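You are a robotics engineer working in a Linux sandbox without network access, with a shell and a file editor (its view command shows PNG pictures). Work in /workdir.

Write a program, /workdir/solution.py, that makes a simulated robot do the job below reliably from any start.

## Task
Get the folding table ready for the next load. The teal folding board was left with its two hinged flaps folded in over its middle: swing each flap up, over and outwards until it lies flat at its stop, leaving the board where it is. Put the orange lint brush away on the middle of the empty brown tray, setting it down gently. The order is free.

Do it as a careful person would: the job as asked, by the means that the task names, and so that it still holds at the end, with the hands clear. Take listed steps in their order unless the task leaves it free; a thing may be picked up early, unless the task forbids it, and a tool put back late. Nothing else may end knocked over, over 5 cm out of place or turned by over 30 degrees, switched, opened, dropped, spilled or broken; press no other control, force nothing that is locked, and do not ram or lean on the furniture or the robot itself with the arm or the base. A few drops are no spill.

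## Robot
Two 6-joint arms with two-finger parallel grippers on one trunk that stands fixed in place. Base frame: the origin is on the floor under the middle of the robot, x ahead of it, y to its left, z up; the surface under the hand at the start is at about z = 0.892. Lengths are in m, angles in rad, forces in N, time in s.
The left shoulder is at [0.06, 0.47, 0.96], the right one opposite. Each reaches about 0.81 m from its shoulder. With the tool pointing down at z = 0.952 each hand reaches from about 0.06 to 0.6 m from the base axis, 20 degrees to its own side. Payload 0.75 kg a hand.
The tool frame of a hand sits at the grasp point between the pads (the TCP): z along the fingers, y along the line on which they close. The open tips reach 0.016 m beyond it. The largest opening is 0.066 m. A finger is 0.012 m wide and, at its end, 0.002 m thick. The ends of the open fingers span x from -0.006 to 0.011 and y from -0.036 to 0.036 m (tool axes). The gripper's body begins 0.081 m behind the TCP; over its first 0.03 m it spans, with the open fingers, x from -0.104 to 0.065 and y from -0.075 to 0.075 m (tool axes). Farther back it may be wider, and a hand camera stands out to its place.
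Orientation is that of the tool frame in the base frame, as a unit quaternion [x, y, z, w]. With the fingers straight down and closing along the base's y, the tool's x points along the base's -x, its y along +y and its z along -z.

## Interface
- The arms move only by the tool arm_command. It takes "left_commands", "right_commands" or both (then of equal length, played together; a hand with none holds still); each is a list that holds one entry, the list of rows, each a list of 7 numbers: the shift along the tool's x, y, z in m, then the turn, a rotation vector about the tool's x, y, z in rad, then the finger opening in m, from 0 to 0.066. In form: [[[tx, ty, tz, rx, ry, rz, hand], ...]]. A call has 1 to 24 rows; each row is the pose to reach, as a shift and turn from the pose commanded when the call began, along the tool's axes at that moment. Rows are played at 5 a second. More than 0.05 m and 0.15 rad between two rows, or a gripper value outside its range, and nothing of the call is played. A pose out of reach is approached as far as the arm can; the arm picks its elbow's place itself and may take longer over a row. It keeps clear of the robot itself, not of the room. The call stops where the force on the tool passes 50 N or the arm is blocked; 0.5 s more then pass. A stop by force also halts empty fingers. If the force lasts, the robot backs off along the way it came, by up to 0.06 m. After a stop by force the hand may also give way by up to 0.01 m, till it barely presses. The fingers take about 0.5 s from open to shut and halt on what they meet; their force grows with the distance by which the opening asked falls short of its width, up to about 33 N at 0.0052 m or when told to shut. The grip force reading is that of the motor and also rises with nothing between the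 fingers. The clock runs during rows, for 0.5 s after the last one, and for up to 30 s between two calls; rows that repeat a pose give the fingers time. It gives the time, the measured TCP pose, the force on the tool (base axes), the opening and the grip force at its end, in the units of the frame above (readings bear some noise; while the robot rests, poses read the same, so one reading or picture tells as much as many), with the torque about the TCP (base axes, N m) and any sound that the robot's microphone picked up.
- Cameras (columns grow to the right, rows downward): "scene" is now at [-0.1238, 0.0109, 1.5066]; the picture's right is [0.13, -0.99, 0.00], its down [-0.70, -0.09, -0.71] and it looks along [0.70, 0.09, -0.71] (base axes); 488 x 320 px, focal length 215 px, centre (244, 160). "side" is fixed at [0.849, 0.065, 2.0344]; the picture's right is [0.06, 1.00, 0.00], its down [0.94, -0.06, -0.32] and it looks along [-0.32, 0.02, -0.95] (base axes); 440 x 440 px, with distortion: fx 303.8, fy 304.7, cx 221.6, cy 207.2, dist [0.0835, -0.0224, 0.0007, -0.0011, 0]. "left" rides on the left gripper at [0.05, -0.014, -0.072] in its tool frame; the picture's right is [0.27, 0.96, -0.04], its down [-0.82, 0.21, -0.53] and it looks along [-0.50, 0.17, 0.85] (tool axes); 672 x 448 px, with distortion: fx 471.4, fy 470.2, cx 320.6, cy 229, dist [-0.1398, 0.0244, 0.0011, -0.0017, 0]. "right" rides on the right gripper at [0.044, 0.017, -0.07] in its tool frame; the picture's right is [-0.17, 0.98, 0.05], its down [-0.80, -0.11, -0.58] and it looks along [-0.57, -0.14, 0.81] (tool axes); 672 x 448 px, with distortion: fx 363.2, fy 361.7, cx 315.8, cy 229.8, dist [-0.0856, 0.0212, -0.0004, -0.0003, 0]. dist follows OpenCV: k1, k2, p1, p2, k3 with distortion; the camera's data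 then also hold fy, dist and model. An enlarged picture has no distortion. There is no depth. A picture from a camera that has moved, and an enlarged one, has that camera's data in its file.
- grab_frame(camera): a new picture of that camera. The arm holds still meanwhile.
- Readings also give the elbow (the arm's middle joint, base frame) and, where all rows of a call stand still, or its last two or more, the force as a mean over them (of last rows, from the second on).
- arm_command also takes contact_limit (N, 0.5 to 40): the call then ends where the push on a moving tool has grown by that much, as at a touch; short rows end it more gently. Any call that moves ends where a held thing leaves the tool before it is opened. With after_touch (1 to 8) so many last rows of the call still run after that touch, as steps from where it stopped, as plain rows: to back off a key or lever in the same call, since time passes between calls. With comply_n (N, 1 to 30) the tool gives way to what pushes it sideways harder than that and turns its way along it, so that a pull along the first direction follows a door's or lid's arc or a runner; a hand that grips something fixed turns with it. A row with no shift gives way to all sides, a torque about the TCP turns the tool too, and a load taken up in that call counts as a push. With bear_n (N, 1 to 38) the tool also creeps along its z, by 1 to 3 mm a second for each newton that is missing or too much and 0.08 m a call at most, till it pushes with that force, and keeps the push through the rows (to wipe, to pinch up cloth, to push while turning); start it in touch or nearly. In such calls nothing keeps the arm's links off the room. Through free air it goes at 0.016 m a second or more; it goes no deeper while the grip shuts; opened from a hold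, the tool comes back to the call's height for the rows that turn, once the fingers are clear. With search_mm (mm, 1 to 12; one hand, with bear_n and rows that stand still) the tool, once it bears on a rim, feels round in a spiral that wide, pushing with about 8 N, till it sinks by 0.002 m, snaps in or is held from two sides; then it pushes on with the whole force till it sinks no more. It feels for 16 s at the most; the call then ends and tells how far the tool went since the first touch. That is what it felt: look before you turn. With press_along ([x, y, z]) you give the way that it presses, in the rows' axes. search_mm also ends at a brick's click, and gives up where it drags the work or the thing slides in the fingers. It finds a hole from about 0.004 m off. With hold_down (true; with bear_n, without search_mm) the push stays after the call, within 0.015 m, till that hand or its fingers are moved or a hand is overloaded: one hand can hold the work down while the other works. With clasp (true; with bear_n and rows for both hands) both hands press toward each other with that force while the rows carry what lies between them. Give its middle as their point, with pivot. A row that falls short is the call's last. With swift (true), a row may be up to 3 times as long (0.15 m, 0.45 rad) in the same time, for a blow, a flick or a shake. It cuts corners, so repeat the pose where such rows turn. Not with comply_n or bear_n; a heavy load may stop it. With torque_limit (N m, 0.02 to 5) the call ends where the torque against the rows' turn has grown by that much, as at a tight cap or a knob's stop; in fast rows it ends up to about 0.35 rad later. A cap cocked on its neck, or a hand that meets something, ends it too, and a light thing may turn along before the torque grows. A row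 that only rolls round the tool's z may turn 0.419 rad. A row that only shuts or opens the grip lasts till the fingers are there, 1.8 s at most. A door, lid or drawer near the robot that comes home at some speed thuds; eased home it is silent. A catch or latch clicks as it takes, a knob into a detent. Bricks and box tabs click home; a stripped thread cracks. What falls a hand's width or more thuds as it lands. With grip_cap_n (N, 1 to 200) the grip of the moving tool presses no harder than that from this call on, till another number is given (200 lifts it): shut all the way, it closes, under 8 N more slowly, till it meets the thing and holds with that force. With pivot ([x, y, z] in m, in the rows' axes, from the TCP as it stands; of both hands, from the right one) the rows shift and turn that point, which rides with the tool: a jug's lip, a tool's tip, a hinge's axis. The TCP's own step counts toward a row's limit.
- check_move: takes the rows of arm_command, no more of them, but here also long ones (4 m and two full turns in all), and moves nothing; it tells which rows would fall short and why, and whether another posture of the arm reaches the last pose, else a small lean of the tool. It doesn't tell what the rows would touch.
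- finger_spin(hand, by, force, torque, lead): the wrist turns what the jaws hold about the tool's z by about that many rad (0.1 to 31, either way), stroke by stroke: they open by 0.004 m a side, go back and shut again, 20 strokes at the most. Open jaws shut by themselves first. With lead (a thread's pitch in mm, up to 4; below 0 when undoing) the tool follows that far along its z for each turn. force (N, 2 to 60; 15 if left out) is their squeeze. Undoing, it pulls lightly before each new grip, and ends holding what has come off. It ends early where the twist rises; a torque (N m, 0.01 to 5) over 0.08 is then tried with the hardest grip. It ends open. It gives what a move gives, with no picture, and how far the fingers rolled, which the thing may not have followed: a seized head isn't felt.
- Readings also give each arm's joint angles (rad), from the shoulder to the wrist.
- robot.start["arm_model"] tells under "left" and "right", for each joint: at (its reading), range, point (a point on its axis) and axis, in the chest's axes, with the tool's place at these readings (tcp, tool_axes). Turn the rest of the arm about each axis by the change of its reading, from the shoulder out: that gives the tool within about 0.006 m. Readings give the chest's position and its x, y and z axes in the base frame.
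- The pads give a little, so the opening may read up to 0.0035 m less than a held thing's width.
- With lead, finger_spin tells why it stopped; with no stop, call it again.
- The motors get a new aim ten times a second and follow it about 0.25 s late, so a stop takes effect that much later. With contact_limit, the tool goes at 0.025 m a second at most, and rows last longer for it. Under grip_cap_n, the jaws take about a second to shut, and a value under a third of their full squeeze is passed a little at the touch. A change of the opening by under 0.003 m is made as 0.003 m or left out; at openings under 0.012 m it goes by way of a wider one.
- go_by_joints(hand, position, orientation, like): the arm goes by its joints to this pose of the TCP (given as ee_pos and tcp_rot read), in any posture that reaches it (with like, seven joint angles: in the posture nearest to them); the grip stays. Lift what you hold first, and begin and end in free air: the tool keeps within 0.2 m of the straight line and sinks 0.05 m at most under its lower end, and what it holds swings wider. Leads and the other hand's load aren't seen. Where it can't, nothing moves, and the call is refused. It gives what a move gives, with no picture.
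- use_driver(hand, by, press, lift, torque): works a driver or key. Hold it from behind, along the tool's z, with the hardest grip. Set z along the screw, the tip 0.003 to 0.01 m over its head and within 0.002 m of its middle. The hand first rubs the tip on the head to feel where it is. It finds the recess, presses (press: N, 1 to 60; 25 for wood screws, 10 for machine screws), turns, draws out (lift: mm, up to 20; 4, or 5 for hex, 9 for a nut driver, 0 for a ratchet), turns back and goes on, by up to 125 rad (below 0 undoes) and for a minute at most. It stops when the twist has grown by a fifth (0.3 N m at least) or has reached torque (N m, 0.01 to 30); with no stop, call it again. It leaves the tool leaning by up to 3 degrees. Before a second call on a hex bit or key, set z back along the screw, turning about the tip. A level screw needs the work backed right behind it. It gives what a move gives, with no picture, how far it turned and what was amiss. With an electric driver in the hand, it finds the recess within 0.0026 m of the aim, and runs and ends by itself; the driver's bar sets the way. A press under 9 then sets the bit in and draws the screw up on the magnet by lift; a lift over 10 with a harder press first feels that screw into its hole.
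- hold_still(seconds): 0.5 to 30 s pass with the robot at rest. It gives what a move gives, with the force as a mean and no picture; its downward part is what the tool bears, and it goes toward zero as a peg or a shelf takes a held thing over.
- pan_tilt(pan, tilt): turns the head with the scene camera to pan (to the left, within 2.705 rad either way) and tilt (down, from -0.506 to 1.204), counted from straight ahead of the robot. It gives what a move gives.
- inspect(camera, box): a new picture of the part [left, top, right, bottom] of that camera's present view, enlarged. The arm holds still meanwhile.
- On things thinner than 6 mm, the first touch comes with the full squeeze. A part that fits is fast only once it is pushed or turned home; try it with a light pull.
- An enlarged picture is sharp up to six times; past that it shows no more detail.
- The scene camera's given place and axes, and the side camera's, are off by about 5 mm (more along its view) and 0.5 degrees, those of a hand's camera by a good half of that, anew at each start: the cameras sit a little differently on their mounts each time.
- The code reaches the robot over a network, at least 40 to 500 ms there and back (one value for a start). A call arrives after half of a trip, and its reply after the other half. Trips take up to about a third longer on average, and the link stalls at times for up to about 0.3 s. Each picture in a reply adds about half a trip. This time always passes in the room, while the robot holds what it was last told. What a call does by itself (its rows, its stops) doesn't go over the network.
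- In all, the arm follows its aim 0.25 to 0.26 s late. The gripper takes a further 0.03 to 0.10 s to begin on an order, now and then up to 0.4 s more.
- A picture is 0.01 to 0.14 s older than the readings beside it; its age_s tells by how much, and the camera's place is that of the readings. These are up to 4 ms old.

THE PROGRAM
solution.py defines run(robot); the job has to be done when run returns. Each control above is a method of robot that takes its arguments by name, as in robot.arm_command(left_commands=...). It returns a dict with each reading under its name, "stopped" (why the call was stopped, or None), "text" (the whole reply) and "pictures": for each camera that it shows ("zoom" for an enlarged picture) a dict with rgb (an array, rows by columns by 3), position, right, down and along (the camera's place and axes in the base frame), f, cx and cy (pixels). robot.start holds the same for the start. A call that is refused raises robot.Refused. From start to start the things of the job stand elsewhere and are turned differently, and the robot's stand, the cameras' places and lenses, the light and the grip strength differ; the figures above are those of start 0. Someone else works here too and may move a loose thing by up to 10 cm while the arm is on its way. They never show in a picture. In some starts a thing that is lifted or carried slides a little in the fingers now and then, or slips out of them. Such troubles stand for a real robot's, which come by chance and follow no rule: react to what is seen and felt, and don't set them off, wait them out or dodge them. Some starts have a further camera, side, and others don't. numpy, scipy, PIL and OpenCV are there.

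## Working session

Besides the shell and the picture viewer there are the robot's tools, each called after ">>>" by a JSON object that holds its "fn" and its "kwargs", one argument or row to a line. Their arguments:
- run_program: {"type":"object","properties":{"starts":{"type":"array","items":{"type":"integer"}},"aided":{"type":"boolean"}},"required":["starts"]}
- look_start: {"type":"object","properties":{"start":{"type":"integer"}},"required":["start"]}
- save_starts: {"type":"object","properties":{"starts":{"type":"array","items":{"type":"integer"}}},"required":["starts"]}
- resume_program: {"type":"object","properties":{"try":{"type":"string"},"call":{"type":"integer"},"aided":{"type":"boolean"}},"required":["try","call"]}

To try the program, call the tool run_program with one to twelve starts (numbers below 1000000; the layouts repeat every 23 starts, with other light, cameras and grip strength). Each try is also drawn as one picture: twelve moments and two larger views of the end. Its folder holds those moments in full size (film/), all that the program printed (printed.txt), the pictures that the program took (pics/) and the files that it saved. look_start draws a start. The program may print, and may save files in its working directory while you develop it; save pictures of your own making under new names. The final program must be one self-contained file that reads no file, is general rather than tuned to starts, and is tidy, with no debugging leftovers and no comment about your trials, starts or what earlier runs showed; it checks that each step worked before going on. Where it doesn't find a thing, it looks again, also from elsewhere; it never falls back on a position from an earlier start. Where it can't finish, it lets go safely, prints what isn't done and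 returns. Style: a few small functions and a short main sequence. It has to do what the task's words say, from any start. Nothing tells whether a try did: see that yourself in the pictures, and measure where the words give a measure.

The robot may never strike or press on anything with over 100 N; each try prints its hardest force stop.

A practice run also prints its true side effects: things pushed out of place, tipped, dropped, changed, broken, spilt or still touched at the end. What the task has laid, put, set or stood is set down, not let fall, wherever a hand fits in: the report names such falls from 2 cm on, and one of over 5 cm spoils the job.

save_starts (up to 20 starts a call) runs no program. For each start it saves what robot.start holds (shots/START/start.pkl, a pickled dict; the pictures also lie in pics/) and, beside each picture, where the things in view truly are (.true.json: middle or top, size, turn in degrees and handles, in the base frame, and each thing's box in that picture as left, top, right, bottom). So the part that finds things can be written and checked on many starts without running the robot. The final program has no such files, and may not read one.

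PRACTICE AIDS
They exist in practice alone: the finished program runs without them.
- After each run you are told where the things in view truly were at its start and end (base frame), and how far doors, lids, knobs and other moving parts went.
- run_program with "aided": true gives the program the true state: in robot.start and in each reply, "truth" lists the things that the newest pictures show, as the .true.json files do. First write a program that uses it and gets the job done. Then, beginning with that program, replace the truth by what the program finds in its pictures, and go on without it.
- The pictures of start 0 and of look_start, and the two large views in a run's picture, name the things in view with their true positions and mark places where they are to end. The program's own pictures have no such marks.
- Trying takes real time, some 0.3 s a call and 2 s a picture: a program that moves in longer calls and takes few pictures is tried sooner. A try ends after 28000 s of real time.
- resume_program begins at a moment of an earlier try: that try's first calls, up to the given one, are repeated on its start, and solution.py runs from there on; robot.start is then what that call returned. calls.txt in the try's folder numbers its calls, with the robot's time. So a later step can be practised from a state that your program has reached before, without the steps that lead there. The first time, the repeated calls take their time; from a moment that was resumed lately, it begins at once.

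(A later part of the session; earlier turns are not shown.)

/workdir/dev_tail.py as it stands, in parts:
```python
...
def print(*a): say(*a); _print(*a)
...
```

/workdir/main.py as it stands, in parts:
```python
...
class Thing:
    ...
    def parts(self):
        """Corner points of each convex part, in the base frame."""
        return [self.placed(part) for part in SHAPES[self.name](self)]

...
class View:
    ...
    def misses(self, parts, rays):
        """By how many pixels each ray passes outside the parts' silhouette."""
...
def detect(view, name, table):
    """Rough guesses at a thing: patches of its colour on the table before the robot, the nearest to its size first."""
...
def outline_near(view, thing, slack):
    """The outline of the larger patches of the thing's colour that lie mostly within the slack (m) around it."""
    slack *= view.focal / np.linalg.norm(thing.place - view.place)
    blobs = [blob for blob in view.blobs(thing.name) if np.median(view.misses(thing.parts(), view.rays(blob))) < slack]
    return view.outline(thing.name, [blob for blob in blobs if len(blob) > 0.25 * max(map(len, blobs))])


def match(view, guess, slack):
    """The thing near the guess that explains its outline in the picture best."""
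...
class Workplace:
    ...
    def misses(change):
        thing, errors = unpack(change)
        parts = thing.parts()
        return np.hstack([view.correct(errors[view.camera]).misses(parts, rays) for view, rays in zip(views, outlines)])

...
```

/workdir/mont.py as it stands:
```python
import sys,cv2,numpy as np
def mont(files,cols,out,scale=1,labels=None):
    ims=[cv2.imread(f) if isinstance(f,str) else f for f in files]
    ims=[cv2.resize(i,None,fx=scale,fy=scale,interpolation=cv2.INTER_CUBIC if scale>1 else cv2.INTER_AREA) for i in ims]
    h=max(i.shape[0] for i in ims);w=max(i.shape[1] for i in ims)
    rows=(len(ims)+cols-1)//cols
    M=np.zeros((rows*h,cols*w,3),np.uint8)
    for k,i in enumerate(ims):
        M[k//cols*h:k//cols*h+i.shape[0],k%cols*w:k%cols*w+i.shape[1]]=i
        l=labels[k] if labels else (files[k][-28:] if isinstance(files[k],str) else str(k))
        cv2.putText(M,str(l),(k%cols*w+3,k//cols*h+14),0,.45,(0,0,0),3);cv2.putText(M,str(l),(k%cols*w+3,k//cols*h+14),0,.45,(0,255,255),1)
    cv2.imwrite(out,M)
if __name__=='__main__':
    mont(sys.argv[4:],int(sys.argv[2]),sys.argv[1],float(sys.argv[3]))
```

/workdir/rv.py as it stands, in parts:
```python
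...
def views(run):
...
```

```bash
cd /workdir && cat > t_det2.py <<'E'
import glob,sys,numpy as np,cv2,multiprocessing as mp,rv,truth,vis
from main import *
def one(d):
    V,M,T=rv.views(d[5:]);out=[]
    for n,v in V.items():
        if v.camera!='scene' or v.zoom or n not in M or M[n][-1][1].name!='tray': continue
        table=M[n][-1][1].place[2];o=[]
        for g in detect(v,'tray',table):
            try: t=match(v,g,.05);r=outline_near(v,t,.05);o.append('%s size %.2f n%d share %.2f'%(t.place[:2].round(2),t.size,len(r),np.mean(abs(v.misses(t.parts(),r))<1)))
            except Failed: o.append('%s no'%g.place[:2].round(2))
        return '%s:%d %s'%(d[5:],n,' | '.join(o)) if len(o)!=1 else ''
if __name__=='__main__':
    with mp.Pool(2) as P: print('\n'.join(filter(None,P.map(one,sorted(sum([glob.glob('runs/%s*'%a) for a in sys.argv[1:]],[]))))))
E
python3 t_det2.py 012 013 015 017 018; python3 rv.py 1.0 2 013_start6:25m 015_start3:25m
```

```text
013_start14:26 [ 0.4  -0.27] size 0.20 n150 share 0.98 | [0.6  0.85] size 0.20 n32 share 0.72
013_start17:26 [ 0.38 -0.26] size 0.20 n141 share 0.99 | [0.75 0.83] size 0.20 n47 share 0.26
013_start6:25 [ 0.36 -0.79] size 0.22 n96 share 1.00 | [0.63 0.52] size 0.21 n60 share 0.73
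015_start14:26 [ 0.4  -0.27] size 0.20 n150 share 0.98 | [0.61 0.85] size 0.20 n32 share 0.72
015_start17:26 [ 0.38 -0.26] size 0.20 n141 share 0.99 | [0.74 0.83] size 0.20 n48 share 0.27
017_start1:26 [ 0.44 -0.18] size 0.20 n135 share 0.99 | [0.19 0.94] size 0.21 n43 share 0.63
017_start15:25 [ 0.35 -0.3 ] size 0.20 n108 share 0.99 | [0.7  1.05] no
017_start7:26 [ 0.37 -0.25] size 0.18 n95 share 0.98 | [0.59 0.88] size 0.21 n60 share 0.28
018_start15:25 [ 0.35 -0.3 ] size 0.20 n108 share 0.99 | [0.7  1.05] no
018_start17:26 [ 0.39 -0.17] size 0.21 n153 share 0.99 | [0.78 0.94] size 0.19 n66 share 0.32Traceback (most recent call last):
  File "/workdir/rv.py", line 32, in <module>
    m=n.endswith('m');n=int(n.rstrip('m'));v=V[n]
                                             ~^^^
KeyError: 25
```

```bash
cd /workdir && python3 rv.py 1.0 2 013_start6:25m 013_start14:26m
```

```text
(no output)
```

```bash
cd /workdir && cat main.py
```

```text
"""Puts the lint brush on the middle of the tray and opens both flaps of the folding board.

Things are found by fitting their shapes to coloured outlines in the pictures. The board, seen by the
head and by both hands, gives the table's height and the errors of the joints and cameras. A flap is
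led over between the half-open fingers and slides off the lower finger onto the table.
"""
import itertools
from dataclasses import dataclass, replace

import cv2
import numpy as np
from scipy.optimize import least_squares
from scipy.spatial import ConvexHull
from scipy.spatial.distance import cdist
from scipy.spatial.transform import Rotation

UP = np.array([0.0, 0.0, 1.0])
SIDES = {"left": 1, "right": -1}

# The arm (m, rad). Joints: waist, shoulder, elbow, forearm roll, wrist bend, tool roll.
SHOULDER, REST = np.array([0.06, 0.47, 0.96]), np.array([0.0, -0.5, 1.43, 0.0, 1.75, 0.0])
UPPER_ARM, FOREARM, HAND, CRANK = 0.3059, 0.3, 0.1998, 0.196
JOINT_LOW, JOINT_HIGH = np.array([[-2.0, -1.7, 0.4, -2.6, 0.2, -2.9], [2.0, 1.21, 2.9, 2.6, 2.1, 2.9]])
# Likely errors: of each camera's place, then of the head camera's direction or of the arm's joint readings.
ARM_DOUBT = [0.0, 0.0, 0.0, 0.01, 0.006, 0.005, 0.035, 0.035, 0.045]
DOUBTS = {"scene": [0.005, 0.005, 0.008, 0.01, 0.01, 0.01], "left": ARM_DOUBT, "right": ARM_DOUBT}

# The gripper, in tool axes (m).
OPEN, TIP, TAPER = 0.066, 0.016, 0.23
FINGER = np.array([[x, y, TIP] for x in (-0.003, 0.0067) for y in (0.033, 0.035)]
                  + [[x, y, -0.03] for x in (-0.0175, 0.0165) for y in (0.0365, 0.0536)])
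BODY = np.array([[x, y, z] for x in (-0.022, 0.022) for y in np.linspace(-0.075, 0.075, 7) for z in (-0.081, -0.11)]
                + [[x, y, z] for x, z in ((-0.104, -0.081), (-0.06, -0.081), (-0.11, -0.13), (0.065, -0.06),
                                          (0.065, -0.11), (-0.04, -0.2), (0.04, -0.2)) for y in (-0.035, 0, 0.035)])

# The board, in units of the distance between its hinges.
BOARD_LENGTH, HINGE_HEIGHT, FLAP_WIDTH, FLAP_OFFSET, PLATE = 3.04, 0.067, 0.729, 0.044, 0.02
# Flap angles (rad) count from flat and open; at BALANCED a flap's weight is over its hinge.
FLAT, NEARLY_FLAT, BALANCED, FOLDED = np.radians([4.0, 17.0, 97.0, 160.0])

# The brush and the tray, in units of their lengths.
BRUSH_WIDTH, BRISTLES, GRIP_HEIGHT, BRUSH_HEIGHT = 0.367, 0.11, 0.205, 0.3
TRAY_WIDTH, TRAY_FLOOR, TRAY_HEIGHT = 0.65, 0.02, 0.07

# Handling (m): the way in along the fingers, the height of a carry, and how near the middle the brush must end.
HOVER, LIFT, CENTRED = 0.06, 0.035, 0.014
# The room that the fingers leave a flap while leading it, and while going on.
PLAY, WIDE_PLAY = 0.014, 0.026
# Where the finger that bears a flap has its tip, from the near outer corner: along the board and toward the hinge.
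GOING_ON, LIFTING, UPRIGHT = np.array([(0.017, 0.018), (0.029, 0.026), (0.027, 0.013)])
LANDINGS = np.array([(0.013, 0.024), (0.035, 0.013), (0.013, 0.052), (0.065, 0.013)])
# How far a cup may be slid, and how far its rim may stand over a flap's place: freely, and to be eased off by the flap.
NUDGE, OVERHANG, GRAZE = 0.039, 0.009, 0.019
IMPOSSIBLE = 1000.0


class Failed(Exception):
    """A step did not work out."""


# ---------------------------------------------------------------- shapes

def heading(yaw):
    return np.array([np.cos(yaw), np.sin(yaw), 0.0])


def grid(*values):
    return np.array(list(itertools.product(*values)), float)


def rounded_box(width, bottom, top, radius):
    signs = grid(*[(-1, 1)] * 3)
    core = signs * (np.array([1, width, top - bottom]) / 2 - radius) + UP * (top + bottom) / 2
    bulge = grid(*[(0, 1)] * 3)[1:]
    bulge *= radius / np.linalg.norm(bulge, axis=1, keepdims=True)
    return (core[:, None] + signs[:, None] * bulge).reshape(-1, 3)


def board_shape(board):
    plate = grid((0, BOARD_LENGTH), (0.026, FLAP_WIDTH), (-PLATE / 2, PLATE / 2)) - FLAP_OFFSET * UP
    flaps = [(Rotation.from_rotvec([angle, 0, 0]).apply(plate) + [0, 0.5, HINGE_HEIGHT]) * [1, sign, 1]
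             for sign, angle in ((1, board.left), (-1, board.right))]
    return [grid((0, BOARD_LENGTH), (-0.473, 0.473), (0.004, 0.037))] + flaps


SHAPES = {"board": board_shape,
          "brush": lambda brush: [rounded_box(BRUSH_WIDTH, BRISTLES + brush.shade, BRUSH_HEIGHT, 0.06)],
          "tray": lambda _: [rounded_box(TRAY_WIDTH, 0.0, TRAY_HEIGHT, 0.02)],
          "cup": lambda _: [np.array([(0.5 + 0.1 * z) * heading(yaw) + z * UP
                                      for yaw, z in grid(np.arange(0, 6.2, 0.2), (0, 1.4))])]}
USUAL_SIZE = {"board": 0.165, "brush": 0.12, "tray": 0.2}
FOOTPRINT = {"board": 4.5, "brush": 0.5, "tray": 0.68}


@dataclass(frozen=True)
class Thing:
    """A thing on the table. Its place is under its middle; the board's is under its near end."""
    name: str
    place: np.ndarray
    yaw: float
    size: float
    left: float = FOLDED  # the board's flaps
    right: float = FOLDED - 0.33
    shade: float = 0.0  # how far up from its bristles the brush is too dark to look orange

    def changed(self, by):
        form = by[3:] + [self.yaw, self.size, self.left, self.right, self.shade]
        return Thing(self.name, self.place + by[:3], *form)

    def at_height(self, height, eye):
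        """The thing that looks the same from the eye but stands at that height."""
        scale = (height - eye[2]) / (self.place[2] - eye[2])
        return replace(self, place=eye + scale * (self.place - eye), size=scale * self.size)

    def placed(self, points):
        return self.place + self.size * points @ np.array([heading(self.yaw), heading(self.yaw + np.pi / 2), UP])

    def parts(self):
        """Corner points of each convex part, in the base frame."""
        return [self.placed(part) for part in SHAPES[self.name](self)]

    def apart(self, other):
        return np.linalg.norm((self.place - other.place)[:2])


def shoulder(side):
    return SHOULDER * [1, SIDES[side], 1]


def tool_poses(side, joints):
    waist, lift, elbow, *wrist = np.atleast_2d(joints).T[:6]
    upper_arm, forearm = (Rotation.from_euler("ZY", np.c_[waist, lift + bend]) for bend in (CRANK, elbow))
    turns = forearm * Rotation.from_euler("ZYZ", np.transpose(wrist))
    links = upper_arm.apply(UPPER_ARM * UP) + forearm.apply(FOREARM * UP) + turns.apply(HAND * UP)
    return shoulder(side) + links, turns


def postures(side, places, turns):
    """Joint angles for the poses; toward one that is too far, the arm stretches just past its limit."""
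    x, y, z = np.atleast_2d(places - turns.apply(HAND * UP) - shoulder(side)).T
    stretch = (x * x + y * y + z * z - UPPER_ARM ** 2 - FOREARM ** 2) / (2 * UPPER_ARM * FOREARM)
    waist, bend = np.arctan2(y, x), np.maximum(np.arccos(stretch.clip(-1, 1)), JOINT_LOW[2] - CRANK - 0.03)
    lean = np.arctan2(np.hypot(x, y), z) - np.arctan2(FOREARM * np.sin(bend), UPPER_ARM + FOREARM * np.cos(bend))
    wrist = Rotation.from_euler("ZY", np.c_[waist, lean + bend]).inv() * turns
    return np.c_[waist, lean - CRANK, bend + CRANK, wrist.as_euler("ZYZ")]


# ---------------------------------------------------------------- seeing

def white_of(picture):
    paleness = picture["rgb"].min(axis=2)
    return np.median(picture["rgb"][paleness >= np.percentile(paleness, 85)], axis=0)


class View:
    """A picture, balanced on the white of the table top, with its camera and, for a hand's, the arm's joints."""

    def __init__(self, camera, picture, white, joints):
        self.camera, self.joints, self.focal = camera, joints, picture["f"]
        self.given = np.array(picture["position"]), np.array([picture["right"], picture["down"], picture["along"]]).T
        self.place, self.axes = self.given
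        self.lens = np.array([[self.focal, 0, picture["cx"] - 0.5],
                              [0, picture.get("fy", self.focal), picture["cy"] - 0.5], [0, 0, 1]])
        self.distortion = np.array(picture.get("dist", np.zeros(5)), float)
        self.image = cv2.GaussianBlur(np.float32(picture["rgb"] / white), (0, 0), 0.8)
        hue, saturation, value = cv2.split(cv2.cvtColor(self.image, cv2.COLOR_RGB2HSV))
        red, _, blue = cv2.split(self.image)
        warm = (abs(hue - 29) < 20) & (saturation > 0.2) & (value > 0.22)
        vivid = value * (1 + saturation) > 1.19
        teal = (abs(hue - 186) < 24) & (saturation > 0.32 - 0.1 * value) & (value > 0.15)
        near_teal = cv2.dilate(np.uint8(teal), np.ones((3, 3), np.uint8)) > 0
        self.masks = {"board": teal, "brush": warm & vivid, "tray": warm & ~vivid & (value < 0.85),
                      "cup": (abs(red - 0.7) < 0.18) & (abs(blue - 1.12 * red) < 0.1 * red),
                      "robot": (value < 0.36) & (value * saturation < 0.11),
                      "litter": (self.image.min(axis=2) < 0.7) & ~near_teal}

    def correct(self, error):
        """Puts the camera where it really is, given its errors as listed in DOUBTS."""
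        place, axes = self.given
        if self.camera == "scene":
            self.place, turn = place + axes @ error[:3], Rotation.from_rotvec(axes @ error[3:])
        else:
            (read, real), turns = tool_poses(self.camera, [self.joints, self.joints + error[3:]])
            turn = turns[1] * turns[0].inv()
            self.place = real + turn.apply(place - read) + turns[1].apply(error[:3])
        self.axes = turn.as_matrix() @ axes
        return self

    def pixels(self, points):
        local = (points - self.place) @ self.axes @ self.lens.T
        return local[..., :2] / local[..., 2:]

    def rays(self, pixels):
        """Image-plane coordinates of pixels, free of the lens."""
        return cv2.undistortPoints(np.float64(pixels).reshape(-1, 1, 2), self.lens, self.distortion)[:, 0]

    def on_plane(self, pixels, height):
        ways = np.c_[self.rays(pixels), np.ones(len(pixels))] @ self.axes.T
        return self.place + ways * (height - self.place[2]) / np.minimum(ways[:, 2:], -0.05)

    def frame_around(self, thing):
        pixels = self.pixels(np.vstack(thing.parts()))
        corners = np.clip([pixels.min(axis=0) - 12, pixels.max(axis=0) + 12], 0, self.image.shape[1::-1])
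        return corners.astype(int).ravel().tolist()

    def litter(self, points):
        """For rows of points: 1 where the picture shows anything but bare table or the board, else 0."""
        return cv2.remap(np.float32(self.masks["litter"]), np.float32(self.pixels(points)), None, cv2.INTER_LINEAR)

    def blobs(self, name):
        mask = cv2.morphologyEx(np.uint8(self.masks[name]), cv2.MORPH_OPEN, np.ones((3, 3), np.uint8))
        contours = cv2.findContours(mask, cv2.RETR_EXTERNAL, cv2.CHAIN_APPROX_NONE)[0]
        return [contour[:, 0] for contour in contours if len(contour) >= 20]

    def outline(self, name, blobs, most=400):
        """Rays through the blobs' edges, leaving out where something hides the thing or the picture ends."""
        if not blobs:
            raise Failed(f"the {name} is not where it was expected")
        pixels = np.vstack(blobs)
        along = np.vstack([np.roll(blob, -3, 0) - np.roll(blob, 3, 0) for blob in blobs])
        outward = along[:, ::-1] * [-1, 1] / (np.linalg.norm(along, axis=1, keepdims=True) + 1e-9)

        def sample(layer, offsets, beyond):
            at = np.float32(pixels[:, None] + outward[:, None] * np.array(offsets)[:, None])
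            return cv2.remap(np.float32(layer), at, None, cv2.INTER_LINEAR, borderValue=beyond)

        free = sample(self.masks["robot"] | self.masks["brush"] | self.masks[name], [3, 4, 5], 1).max(axis=1) < 0.5
        colours = sample(self.image, np.linspace(-2, 3, 11), 0)
        contrast = np.einsum("nkc,nc->nk", colours - colours[:, -1:], colours[:, 0] - colours[:, -1])
        inside = np.clip(contrast / (contrast[:, :1] + 1e-9), 0, 1).sum(axis=1, keepdims=True)
        edge = (pixels + outward * (inside / 2 - 2.25))[free]
        if len(edge) < 15:
            raise Failed(f"the {name} is hidden")
        return self.rays(edge[::1 + len(edge) // most])

    def misses(self, parts, rays):
        """By how many pixels each ray passes outside the parts' silhouette."""
        distances = []
        for part in parts:
            local = (part - self.place) @ self.axes
            flat = local[:, :2] / np.maximum(local[:, 2:], 0.005)
            hull = flat[cv2.convexHull(np.float32(flat), returnPoints=False)[:, 0]]
            edges = np.roll(hull, -1, 0) - hull
            normals = edges[:, ::-1] * [1, -1] / (np.linalg.norm(edges, axis=1, keepdims=True) + 1e-12)
            distances.append((rays @ normals.T - (hull * normals).sum(axis=1)).max(axis=1))
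        return self.focal * np.min(distances, axis=0)


def fit(misses, spread):
    """The change, likely within spread, that best removes the misses; its cost; the share that then fits."""
    spread = np.array(spread, float)
    basis = np.diag(spread)[:, spread > 0]

    def residuals(x, tolerance):
        miss = misses(basis @ x) / tolerance
        return np.r_[np.sign(miss) * np.sqrt(0.4 * np.log1p(miss ** 2)), x]

    x = np.zeros(basis.shape[1])
    for tolerance in (20, 6, 2):
        result = least_squares(residuals, x, args=(tolerance,), max_nfev=25, ftol=1e-4)
        x = result.x
    return basis @ x, result.cost, np.mean(abs(misses(basis @ x)) < 3)


def detect(view, name, table):
    """Rough guesses at a thing: patches of its colour on the table before the robot, the nearest to its size first."""
    size, found = USUAL_SIZE[name], []
    for blob in view.blobs(name):
        edge = view.on_plane(blob, table + 0.02)
        patch, around = np.float32(edge[:, :2]), edge + 0.35 * (edge - edge.mean(axis=0))
        oddness = abs(np.log(1e-6 + cv2.contourArea(cv2.convexHull(patch)) / (FOOTPRINT[name] * size ** 2)))
        on_table = name == "brush" or view.litter(around[None]).mean() < 0.65
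        if on_table and oddness < 0.95 and 0.1 < patch[:, 0].min() < 0.75 and abs(patch[:, 1]).min() < 1.1:
            middle, (length, width), degrees = cv2.minAreaRect(patch)
            yaw = (np.radians(degrees) + (length > width) * np.pi / 2) % np.pi - np.pi / 2
            place = np.array([*middle, table]) - (name == "board") * heading(yaw) * max(length, width) / 2
            found.append((oddness, Thing(name, place, yaw, size)))
    return [thing for _, thing in sorted(found, key=lambda entry: entry[0])]


def detect_cups(view, table):
    """The small clear cups in a picture, each placed by the near half of its foot."""
    for blob in view.blobs("cup"):
        patch = np.float32(view.on_plane(blob, table)[:, :2])
        ranges = np.linalg.norm(patch - view.place[:2], axis=1)
        middle, radius = cv2.minEnclosingCircle(patch[ranges < ranges.min() + 0.023])
        if 0.019 < radius < 0.031 and cv2.contourArea(patch) > 0.0025:
            yield Thing("cup", np.array([*middle, table]), 0, 2 * radius)


def outline_near(view, thing, slack):
    """The outline of the larger patches of the thing's colour that lie mostly within the slack (m) around it."""
< truncated lines 294-551 >
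... of joint angles and an opening."""
        self.resting = False
        for rows in np.array_split(commands, (len(commands) + 23) // 24):
            places, turns = tool_poses(self.side, np.vstack([self.command, rows]))
            back = turns[0].inv()
            moves = np.c_[back.apply(places[1:] - places[0]), (back * turns[1:]).as_rotvec(), rows[:, 6].clip(0, OPEN)]
            reply = self.robot.arm_command(**{f"{self.side}_commands": [moves.tolist()]})
            self.read(reply)
            self.command = rows[-1]
            if reply["stopped"] or "out of reach" in reply["text"]:
                self.command[:6] = self.joints
                raise Failed(f"the {self.side} arm fell short ({reply['stopped'] or 'out of reach'})")

    def follow(self, goals, pace, openings=None):
        """Goes through postures at a pace (m per row), taking up a joint's friction before it turns back."""
        commands, before = [self.command], self.joints
        openings = np.broadcast_to(self.command[6] if openings is None else openings, len(goals))
        for goal, opening in zip(goals, openings):
            self.ways = np.clip(self.ways + (goal - before) / 0.003, -1, 1)
            for joints, grip, stride in ((before, commands[-1][6], 0.03), (goal, opening, pace)):
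                command = np.r_[joints + self.lag(joints), grip]
                start, end = tool_poses(self.side, [commands[-1], command])[0]
                rows = max(np.linalg.norm(end - start) / stride, abs(command - commands[-1]).sum() / 0.13,
                           abs(grip - commands[-1][6]) / stride)
                if rows > 0.2 or joints is goal:
                    commands += list(np.linspace(commands[-1], command, int(rows) + 2)[1:])
            before = goal
        self.play(np.array(commands[1:]))

    def move(self, place, turn, pace=0.02, opening=None):
        """Goes to a pose along a straight line."""
        start = self.pose()[0]
        shares = np.linspace(0, 1, int(np.linalg.norm(place - start) / 0.08) + 2)[1:, None]
        between = self.joints + self.offsets + shares * (self.postures(place, turn) - self.joints)
        self.follow(self.postures(start + shares * (place - start), tool_poses(self.side, between)[1]), pace, opening)

    def meets_something(self, start, end, turn, steps):
        """Goes along a line in steps until the tool stays a whole step behind; tells whether it did."""
        step = (end - start) / steps
        for goal in np.linspace(start + step, end, steps):
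            self.move(goal, turn, pace=np.linalg.norm(step) / 2)
            if (goal - self.pose()[0]) @ step > step @ step:
                return True
        return False

    def grip(self, opening):
        self.play(np.tile(np.r_[self.command[:6], opening], (3, 1)))

    def rest(self):
        """Backs off along the fingers, opens them, rises and goes out of the way."""
        if self.resting:
            return
        place, turn = self.pose()
        backed = self.postures(place - turn.apply(HOVER * UP), turn)[0]
        self.follow([backed, backed + [0, -0.3, 0.17, 0, 0, 0]], 0.02, [self.command[6], OPEN])
        places, turns = tool_poses(self.side, REST)
        self.read(self.robot.go_by_joints(hand=self.side, position=places[0].tolist(),
                                          orientation=turns[0].as_quat().tolist(), like=np.insert(REST, 2, 0).tolist()))
        self.command, self.ways, self.resting = np.r_[REST, OPEN], np.zeros(6), True


class Workplace:
    """The robot with what it has seen of the table."""

    def __init__(self, robot):
        self.robot, self.known, self.overview = robot, {}, None
        self.arms = {side: Arm(robot, side) for side in SIDES}
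        self.errors = {camera: np.zeros(len(doubt)) for camera, doubt in DOUBTS.items()}
        self.whites = {camera: white_of(robot.start["pictures"][camera]) for camera in DOUBTS}
        self.table = min(arm.pose()[0][2] for arm in self.arms.values()) - 0.22

    def view(self, camera, frame=None):
        reply = self.robot.inspect(camera=camera, box=frame) if frame else self.robot.grab_frame(camera=camera)
        (picture,) = reply["pictures"].values()
        if not frame and white_of(picture).min() > 0.75 * self.whites[camera].min():
            self.whites[camera] = white_of(picture)
        joints = self.arms[camera].joints if camera in SIDES else None
        return View(camera, picture, self.whites[camera], joints).correct(self.errors[camera])

    def outlooks(self, first):
        """Views to search in: of a given hand, of the head as it stands and turned elsewhere, of both hands."""
        if first:
            yield self.view(first)
        for pan in (None, 0.55, -0.55, 0.0):
            if pan is not None:
                self.robot.pan_tilt(pan=pan, tilt=0.75)
            self.overview = self.view("scene")
            yield self.overview
        yield from map(self.view, SIDES)

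    def find(self, name, hand=None):
        """Searches for a thing and measures it, in an enlarged picture if the head has seen it."""
        for view in self.outlooks(hand):
            for guess in filter(None, [self.known.get(name), *detect(view, name, self.table)]):
                try:
                    thing = match(view, guess, 0.14 if name == "board" else 0.05)
                    if view.camera == "scene":
                        thing = match(self.view("scene", view.frame_around(thing)), thing, 0.015)
                except Failed:
                    continue
                self.known[name] = thing
                return thing
        raise Failed(f"the {name} is nowhere to be seen")

    def obstacles(self):
        """A box around the brush, once it has been seen."""
        box = grid((-0.5, 0.5), (-BRUSH_WIDTH / 2, BRUSH_WIDTH / 2), (0, BRUSH_HEIGHT))
        return [self.known["brush"].placed(box)] if "brush" in self.known else []

    def confirm(self, name, slack, hand=None):
        """Looks at a thing again as the hand gets to it."""
        expected, seen = self.known[name], self.find(name, hand)
        if seen.apart(expected) > slack or abs(seen.yaw - expected.yaw) > 0.15:
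            raise Failed(f"the {name} is no longer where it was")
        return seen


# ---------------------------------------------------------------- the job

def calibrate(work):
    """Finds the table's height and the errors of cameras and joints that make all views of the board agree."""
    board = work.find("board")
    views, slips = [work.view("scene", work.overview.frame_around(board))], {"scene": np.zeros(3)}
    for side, arm in work.arms.items():
        for swivel in (-0.55, 0, 0.55):
            arm.move(*plan_view(side, board, swivel), pace=0.03)
            views.append(work.view(side))
        slips[side] = camera_slip(views[-3:])
        arm.rest()
    outlines = [outline_near(view, board, 0.08) for view in views]

    def unpack(change):
        errors = dict(zip(DOUBTS, np.split(change[8:], [6, 15])))
        return board.changed(change[:8]), {name: np.r_[by[:3] + slips[name], by[3:]] for name, by in errors.items()}

    def misses(change):
        thing, errors = unpack(change)
        parts = thing.parts()
        return np.hstack([view.correct(errors[view.camera]).misses(parts, rays) for view, rays in zip(views, outlines)])

    change, _, share = fit(misses, np.hstack([[0.05, 0.05, 0.05, 0.05, 0.02, 0.1, 0.1, 0], *DOUBTS.values()]))
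    if share < 0.7:
        raise Failed("the views of the board do not agree")
    work.known["board"], work.errors = unpack(change)
    work.table = work.known["board"].place[2]
    for side, arm in work.arms.items():
        arm.offsets = work.errors[side][3:]
    return True


def holds_brush(arm, brush):
    return abs(arm.width - BRUSH_WIDTH * brush.size) < 0.008


def take_brush(work, arm, hold):
    """Checks the brush from just above and grips it by its long sides; gives the grip's height over its foot."""
    brush = work.known["brush"]
    turn = Rotation.from_euler("Z", brush.yaw) * hold
    arm.move(brush.placed(GRIP_HEIGHT * UP) - turn.apply(HOVER * UP) + 0.08 * UP, turn, pace=0.03)
    for gap, pace, slack in ((HOVER, 0.02, 0.02), (0.042, 0.008, 0.005)):
        arm.move(brush.placed(GRIP_HEIGHT * UP) - turn.apply(gap * UP), turn, pace)
        brush = work.confirm("brush", slack, arm.side)
        turn = Rotation.from_euler("Z", brush.yaw) * hold
    if arm.meets_something(arm.pose()[0], brush.placed(GRIP_HEIGHT * UP), turn, steps=4):
        raise Failed("the fingers did not get down beside the brush")
    arm.grip(0)
    if not holds_brush(arm, brush):
        arm.grip(OPEN)
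        raise Failed("the grip missed the brush")
    return arm.pose()[0][2] - brush.place[2]


def carry_over(work, arm, hold, goal):
    """Lifts the brush and takes it to just above the goal, keeping off the board."""
    board, brush = work.known["board"], work.known["brush"]
    (cost,), (yaw,) = plan_drop(arm.side, Rotation.concatenate([hold]), brush, goal, board)
    if cost >= IMPOSSIBLE:
        raise Failed(f"the {goal.name} is out of reach")
    place, turn = arm.pose()
    place[2] = work.table + GRIP_HEIGHT * brush.size + LIFT
    arm.move(place, turn, pace=0.008)
    too_near = (place - board.place) @ heading(board.yaw) + 0.8 * brush.size
    if too_near > 0:
        arm.move(place - too_near * heading(board.yaw), turn, pace=0.01)
    place[:2], turn = goal.place[:2], Rotation.from_euler("Z", yaw) * hold
    arm.move(place, turn, pace=0.015)
    return place, turn


def set_down(arm, place, turn, height):
    """Lowers the brush to the height at which it should bear, and on until it does; eases off and lets go."""
    place = np.r_[place[:2], height]
    arm.move(place + 0.002 * UP, turn, pace=0.003)
    arm.meets_something(place + 0.002 * UP, place - 0.014 * UP, turn, steps=4)
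    arm.move(*arm.pose())
    arm.grip(OPEN)


def put_brush_away(work):
    """Tells whether the brush lies on the middle of the tray; if not, takes it there or to the other arm."""
    tray, brush = work.find("tray"), work.find("brush")
    floor = work.table + TRAY_FLOOR * tray.size * (brush.apart(tray) < tray.size / 3)
    work.known["brush"] = brush = brush.at_height(floor, work.overview.place)
    if brush.apart(tray) < CENTRED:
        return True
    for goal in (tray, bare_spot(work)):
        cost, side, hold = plan_grasp(brush, goal, work.known["board"])
        if cost < IMPOSSIBLE:
            break
    else:
        raise Failed("the brush is out of reach")
    arm = work.arms[side]
    height = take_brush(work, arm, hold)
    pose = arm.pose()
    try:
        pose = carry_over(work, arm, hold, goal)
        if goal is tray and work.find("tray").apart(tray) > 0.006:
            pose = carry_over(work, arm, hold, work.known["tray"])
    finally:
        if holds_brush(arm, brush):
            set_down(arm, *pose, work.table + TRAY_FLOOR * tray.size + height)
    return False


def make_room(work):
    """Tells whether the flaps' places are free of cups; if not, slides the cup just far enough."""
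    board = replace(work.find("board"), left=0, right=0)
    cups = list(detect_cups(work.view("scene", work.overview.frame_around(board)), work.table))
    if not cups:
        work.known.pop("cup", None)
        return True
    work.known["cup"] = cup = max(cups, key=lambda cup: intrusion(cup, board))
    if intrusion(cup, board) < OVERHANG:
        return True
    arm, (start, end), turn = plan_nudge(work, cup, NUDGE - cup.apart(work.known.setdefault("cup at first", cup)))
    arm.move(start - turn.apply(0.08 * UP) + 0.1 * UP, turn, pace=0.03, opening=0)
    arm.move(start - turn.apply(0.05 * UP), turn, pace=0.015)
    arm.move(start, turn, pace=0.006)
    arm.move(end, turn, pace=0.002)
    arm.move(start, turn, pace=0.006)
    return False


def swing(work, flap):
    """Slips the fingers over a flap's edge, leads it round its hinge and draws them off again."""
    arm, places, turns, openings, aways = choose_swing(work, flap)
    before = places[0] + aways[0]
    above = before - turns[0].apply(HOVER * UP) + 0.02 * UP
    arm.move(above + 0.05 * UP, turns[0], pace=0.03)
    arm.move(above, turns[0])
    work.confirm("board", 0.008)
    arm.move(before, turns[0], pace=0.01, opening=openings[0])
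    arm.move(places[0], turns[0], pace=0.005)
    for part in np.array_split(np.arange(1, len(places)), (len(places) + 1) // 3):
        arm.follow(arm.postures(places[part], turns[part]), 0.008, openings[part])
        if np.linalg.norm(arm.pose()[0] - places[part[-1]]) > 0.015:
            raise Failed(f"something holds the {flap} flap back")
    arm.move(places[-1] + aways[-1], turns[-1], pace=0.002)


def press(work, flap):
    """Eases a flap that has stopped just short down with a fingertip."""
    arm, places, turns, openings, _ = choose_swing(work, flap)
    arm.move(places[-1] + 0.1 * UP, turns[-1], pace=0.03, opening=openings[-1])
    arm.move(places[-1] + 0.045 * UP, turns[-1], pace=0.01)
    if arm.meets_something(places[-1] + 0.045 * UP, places[-1] + 0.003 * UP, turns[-1], steps=5):
        raise Failed(f"something lies under the {flap} flap")


def open_flaps(work):
    """Tells whether both flaps lie flat; if not, swings the uppermost one on."""
    board = work.find("board")
    raised = sorted((angle < NEARLY_FLAT, angle, flap) for flap in SIDES if (angle := getattr(board, flap)) > FLAT)
    if not raised:
        return True
    for name in {"brush", "cup"} & set(work.known):
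        if intrusion(work.known[name], board) > GRAZE:
            raise Failed(f"the {name} is in a flap's way")
    nearly_flat, _, flap = raised[0]
    (press if nearly_flat else swing)(work, flap)
    return False


def clear_hands(work):
    for arm in work.arms.values():
        arm.rest()
    return True


def complete(work, step, rounds):
    """Repeats a step, each time from clear hands, until it finds its work done or keeps meeting the same trouble."""
    troubles = []
    for _ in range(rounds):
        try:
            if clear_hands(work) and step(work):
                return True
        except (Failed, work.robot.Refused) as trouble:
            print(f"Trouble: {trouble}.")
            troubles.append(str(trouble))
            if troubles.count(str(trouble)) == 3:
                break
    return False


def run(robot):
    work = Workplace(robot)
    flaps_flat = brush_away = False
    if complete(work, calibrate, 3):
        complete(work, put_brush_away, 8)
        complete(work, make_room, 3)
        flaps_flat = complete(work, open_flaps, 9)
        brush_away = complete(work, put_brush_away, 6)
    complete(work, clear_hands, 3)
    if not flaps_flat:
        print("Not done: the flaps of the folding board do not both lie flat.")
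    if not brush_away:
        print("Not done: the lint brush is not on the middle of the tray.")
```

```bash
cd /workdir && cat build.sh dev_tail.py sm.py lg.sh ed.py t_det2.py; ls; ls runs
```

```text
#!/bin/sh
cd /workdir
if [ "$1" = final ]; then cp main.py solution.py; else cat main.py dev_tail.py > solution.py; fi
python3 -c "import main" && wc -l main.py


# ================================================================ DEV ONLY
import pickle, time, traceback
np.set_printoptions(precision=4, suppress=True, linewidth=200)
LOG = []; LAST = {}; OUT = open('dev.txt', 'w'); _print = print
def say(*a): _print(*a, file=OUT, flush=True)
def print(*a): say(*a); _print(*a)
class Spy:
    def __init__(s, r): s._r = r; s.start = r.start; s.Refused = r.Refused; s.n = 0; s.seen = {}; s.news = []; LOG.append(('start', {}, r.start)); s.tr(r.start)
    def tr(s, r):
        for t in r.get('truth', []):
            LAST[t['name']] = t
            v = (t['now'], t['pivot'][:2]) if 'flap' in t['name'] else (t['centre'], t.get('yaw'), t.get('tilt')) if t['name'] in ('lint brush', 'amenity tray', 'dosing cup') else None
            if v and s.seen.get(t['name']) != v: s.seen[t['name']] = v; s.news.append((t['name'].split()[-2], v))
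    def __getattr__(s, k):
        def f(**kw):
            r = getattr(s._r, k)(**kw); s.n += 1; LOG.append((k, kw, r)); s.tr(r)
            ex = [l for l in r['text'].split('\n') if not l.startswith(('left', 'right', 'chest', 'head ', 't:', 'stops so far'))]
            if k in ('grab_frame', 'inspect'): say('   [%d] %s %s' % (s.n, k, kw['camera']), *s.news); s.news = []
            elif ex or r['stopped']: print('   [%d] t=%s %s' % (s.n, r.get('t'), k), ex)
            return r
        return f
def wrap(obj, name, show):
    old = getattr(obj, name) if obj else globals()[name]
    def new(*a, **k):
        try: out = old(*a, **k)
        except Failed as e:
            if name == 'match': say('   match failed:', e)
            raise
        show(out, *a, **k); return out
    setattr(obj, name, new) if obj else globals().__setitem__(name, new)
def th(t): return '%s %s yaw %.1f size %.4f' % (t.name, t.place, np.degrees(t.yaw), t.size) + (' flaps %.1f %.1f' % tuple(np.degrees([t.left, t.right])) if t.name == 'board' else '')
FIT = []
wrap(None, 'fit', lambda o, *a: FIT.append(o))
def _m(o, v, g, *a, **k):
    b = min(FIT[-10 if g.name == 'board' else -3:], key=lambda e: e[1]); say('   match', th(o), 'cost %.1f share %.2f' % b[1:]); LOG.append(('match', (v.camera, v.place, v.axes, g.__dict__), o.__dict__))
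wrap(None, 'match', _m)
wrap(None, 'plan_grasp', lambda o, b, g, *a: say('PLAN grasp', g.name, g.place, '%.2f' % o[0], o[1], o[2].as_euler('ZXY')))
wrap(None, 'plan_nudge', lambda o, w, c, f: say('PLAN nudge', th(c), 'intr %.4f' % intrusion(c, w.known['board']), o[0].side, o[1][0], o[1][1], 'len %.3f' % (np.linalg.norm(o[1][1] - o[1][0]) - .015), np.degrees(o[2].as_euler('ZYZ')).round(), postures(o[0].side, o[1][1], o[2])))
wrap(None, 'make_room', lambda o, w: say('ROOM', o, *([th(w.known['cup']), 'intr %.4f' % intrusion(w.known['cup'], w.known['board'])] if 'cup' in w.known else [])))
PL = []
wrap(None, 'plan_swing', lambda o, w, s, f, st, fl: o[0] < 1000 and PL.append((o[0] + 8 * (st[-1][0] > 0), '%s%+d/%s:%.1f' % (s[0], fl, '^' if st[-1][0] > 0 else 'esES'[abs(LANDINGS - st[-1][2]).sum(1).argmin()], o[0]))))
def _cs(o, w, f):
    d = o[2].apply(UP)[[*range(0, len(o[1]) - 1, 3), -1]]; say('PLAN swing', f, *[p for _, p in sorted(PL)[:4]], 'yaw/dip', *['%.0f/%.0f' % tuple(np.degrees([np.arctan2(v[1], v[0]) - w.known['board'].yaw, np.arcsin(-v[2])])) for v in d], 'open %.0f' % (o[3].max() * 1e3)); PL.clear()
wrap(None, 'choose_swing', _cs)
def _cal(o, w):
    say('CAL', th(w.known['board']), 'cost %.1f share %.2f' % FIT[-1][1:], {k: (e * 1e3).round(1) for k, e in w.errors.items()}); LOG.append(('cal', w.errors, w.known['board'].__dict__))
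wrap(None, 'calibrate', _cal)
def _f(o, arm, goals, pace, openings=None):
    g = np.array(goals)[-1]; p = tool_poses(arm.side, g + arm.offsets)[0][0]; r = [e for e in LOG if e[0] == 'arm_command'][-1][2]
    say('   [%d] t=%.0f %s %s err %s w %.4f F %s' % (arm.robot.n, r['t'], arm.side[0], p.round(3), ((arm.pose()[0] - p) * 1e3).round(1), arm.width, np.round(r[arm.side + '_wrist_force'])), *arm.robot.news); arm.robot.news = []
    LOG.append(('follow', dict(side=arm.side, goal=g, joints=arm.joints, command=arm.command.copy(), ways=arm.ways, trim=np.zeros(6), stopped=pace < 0.004), None))
wrap(Arm, 'follow', _f)
_run = run
def run(robot):
    try: _run(Spy(robot))
    except Exception: print(traceback.format_exc())
    pickle.dump(LOG, open('log.pkl', 'wb'))
import pickle,sys,glob,re,numpy as np,truth
from main import *
np.set_printoptions(precision=0,suppress=True,linewidth=200)
for d in sorted(sum([glob.glob('runs/%s*'%a) for a in sys.argv[1:]],[]),key=lambda d:(d[:8],int(d.split('start')[1]))):
    L=pickle.load(open(d+'/log.pkl','rb'));first={};last={};F=0
    for k,kw,r in L:
        if isinstance(r,dict):
            for t in r.get('truth',[]):
                key=t['name']
                if key in('sock pair','room key card','laundry token'):
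                    c=[k for k in first if k.startswith(key) and np.linalg.norm(np.subtract(last[k]['centre'],t['centre']))<0.04];key=c[0] if c else key+str(len(first))
                first.setdefault(key,t);last[key]=t
            if k=='arm_command': F=max(F,*[np.linalg.norm(r[s+'_wrist_force']) for s in SIDES])
    txt=open(d+'/dev.txt').read();o=d[5:]+' F%.0f cal %s'%(F,re.findall(r'CAL.*?share (\S+)',txt))
    if first:
        (a,b,u,*_),(A,B,U,*_)=truth.board(first),truth.board(last)
        o+=' board %s %.1fdeg brush %s'%(((A+B-a-b)/2*1e3)[:2],np.degrees(np.cross(u,U)[2]),(np.subtract(last['lint brush']['centre'],last['amenity tray']['centre'])*1e3)[:2])
        for k in first:
            if 'flap' in k or 'brush' in k or 'token' in k or 'coin' in k or 'board' in k: continue
            m=np.linalg.norm(np.subtract(last[k]['centre'],first[k]['centre']))*1e3;y=(last[k].get('yaw',0)-first[k].get('yaw',0)+180)%360-180
            if m>2.5 or abs(y)>2: o+=' %s:%.0fmm/%.0f'%(k.split()[-1] if 'sock' not in k else 'sock',m,y)
    sh=[(m,float(s)) for m,s in re.findall(r'match (\w+) .*share (\S+)',txt) if float(s)<0.8]
    print(o,'|',' '.join(f[0]+':'+p for f,p in re.findall(r'PLAN swing (\w+) (\S+)',txt)),'|',' '.join(g+s[0] for g,s in re.findall(r'PLAN grasp (\w).*?\] \S+ (\w+)',txt)),'| fails',txt.count('match failed'),sh[:4] or '')
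#!/bin/sh
sed -e 's/  */ /g' -e 's/\[ /[/g' -e 's/ \]/]/g' -e "s/[,']//g" -e 's/ F \[[^]]*\]//' -e 's/\([[ -]\)0\./\1./g' -e 's/ w .06[56][0-9]//' -e 's/ share 1.00//' /workdir/runs/$1/dev.txt | grep -v "\] grab_frame [a-z]*$\|\] inspect scene$" | cut -c1-260
class Ed:
    def __init__(s,f='main.py'): s.f=f;s.s=open(f).read()
    def rep(s,a,b,n=1):
        assert s.s.count(a)==n,(s.s.count(a),a)
        s.s=s.s.replace(a,b)
    def cut(s,a,b,new):
        i=s.s.index(a);j=s.s.index(b,i+1);s.s=s.s[:i]+new+s.s[j:]
    def save(s): open(s.f,'w').write(s.s)
import glob,sys,numpy as np,cv2,multiprocessing as mp,rv,truth,vis
from main import *
def one(d):
    V,M,T=rv.views(d[5:]);out=[]
    for n,v in V.items():
        if v.camera!='scene' or v.zoom or n not in M or M[n][-1][1].name!='tray': continue
        table=M[n][-1][1].place[2];o=[]
        for g in detect(v,'tray',table):
            try: t=match(v,g,.05);r=outline_near(v,t,.05);o.append('%s size %.2f n%d share %.2f'%(t.place[:2].round(2),t.size,len(r),np.mean(abs(v.misses(t.parts(),r))<1)))
            except Failed: o.append('%s no'%g.place[:2].round(2))
        return '%s:%d %s'%(d[5:],n,' | '.join(o)) if len(o)!=1 else ''
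if __name__=='__main__':
    with mp.Pool(2) as P: print('\n'.join(filter(None,P.map(one,sorted(sum([glob.glob('runs/%s*'%a) for a in sys.argv[1:]],[]))))))
__pycache__
abc.npy
an1.py
an10.py
an11.py
an12.py
an13.py
an14.py
an2.py
an3.py
an4.py
an5.py
an6.py
an7.py
an8.py
an8b.py
an9.py
bs.py
build.sh
bx.py
cal.pkl
cal_eval.py
cups.py
dbg.py
dev_tail.py
ed.py
ed1.py
f1.py
final.py
kin.py
lg.sh
m1.py
m2.py
m3.py
m4.py
m5.py
main.py
main_008.py
main_013.py
main_014.py
mjs.py
mont.py
p1_vision.py
p2_motion.py
p3_task.py
pic.py
pics
probe2.py
probe3.py
probe_cal.py
rec.py
res.py
runs
rv.py
shots
sm.py
solution.py
start0
summ.py
t_abc.py
t_det.py
t_det2.py
t_mask.py
t_match.py
t_mj.py
t_mj2.py
t_mj3.py
t_mj4.py
t_mj5.py
t_nudge.py
t_plan.py
t_plan2.py
t_slip.py
truth.py
v
vis.py
x1.py
002_start0
003_start0
004_start0
004_start4
004_start7
005_start0
005_start1
005_start3
006_start0
006_start6
006_start7
006_start9
007_start0
007_start1
007_start3
008_start0
008_start1
008_start17
008_start3
009_start0
009_start1
009_start2
009_start3
009_start4
009_start5
009_start6
009_start7
009_start8
009_start9
010_start10
010_start11
010_start12
010_start13
010_start14
010_start15
010_start16
010_start17
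010_start18
010_start19
011_start3
012_start0
012_start10
012_start12
012_start18
012_start9
013_start14
013_start17
013_start19
013_start3
013_start4
013_start5
013_start6
014_start14
014_start17
015_start0
015_start10
015_start14
015_start17
015_start3
015_start9
016_start0
017_start1
017_start11
017_start13
017_start15
017_start16
017_start2
017_start7
017_start8
018_start11
018_start15
018_start17
018_start2
```

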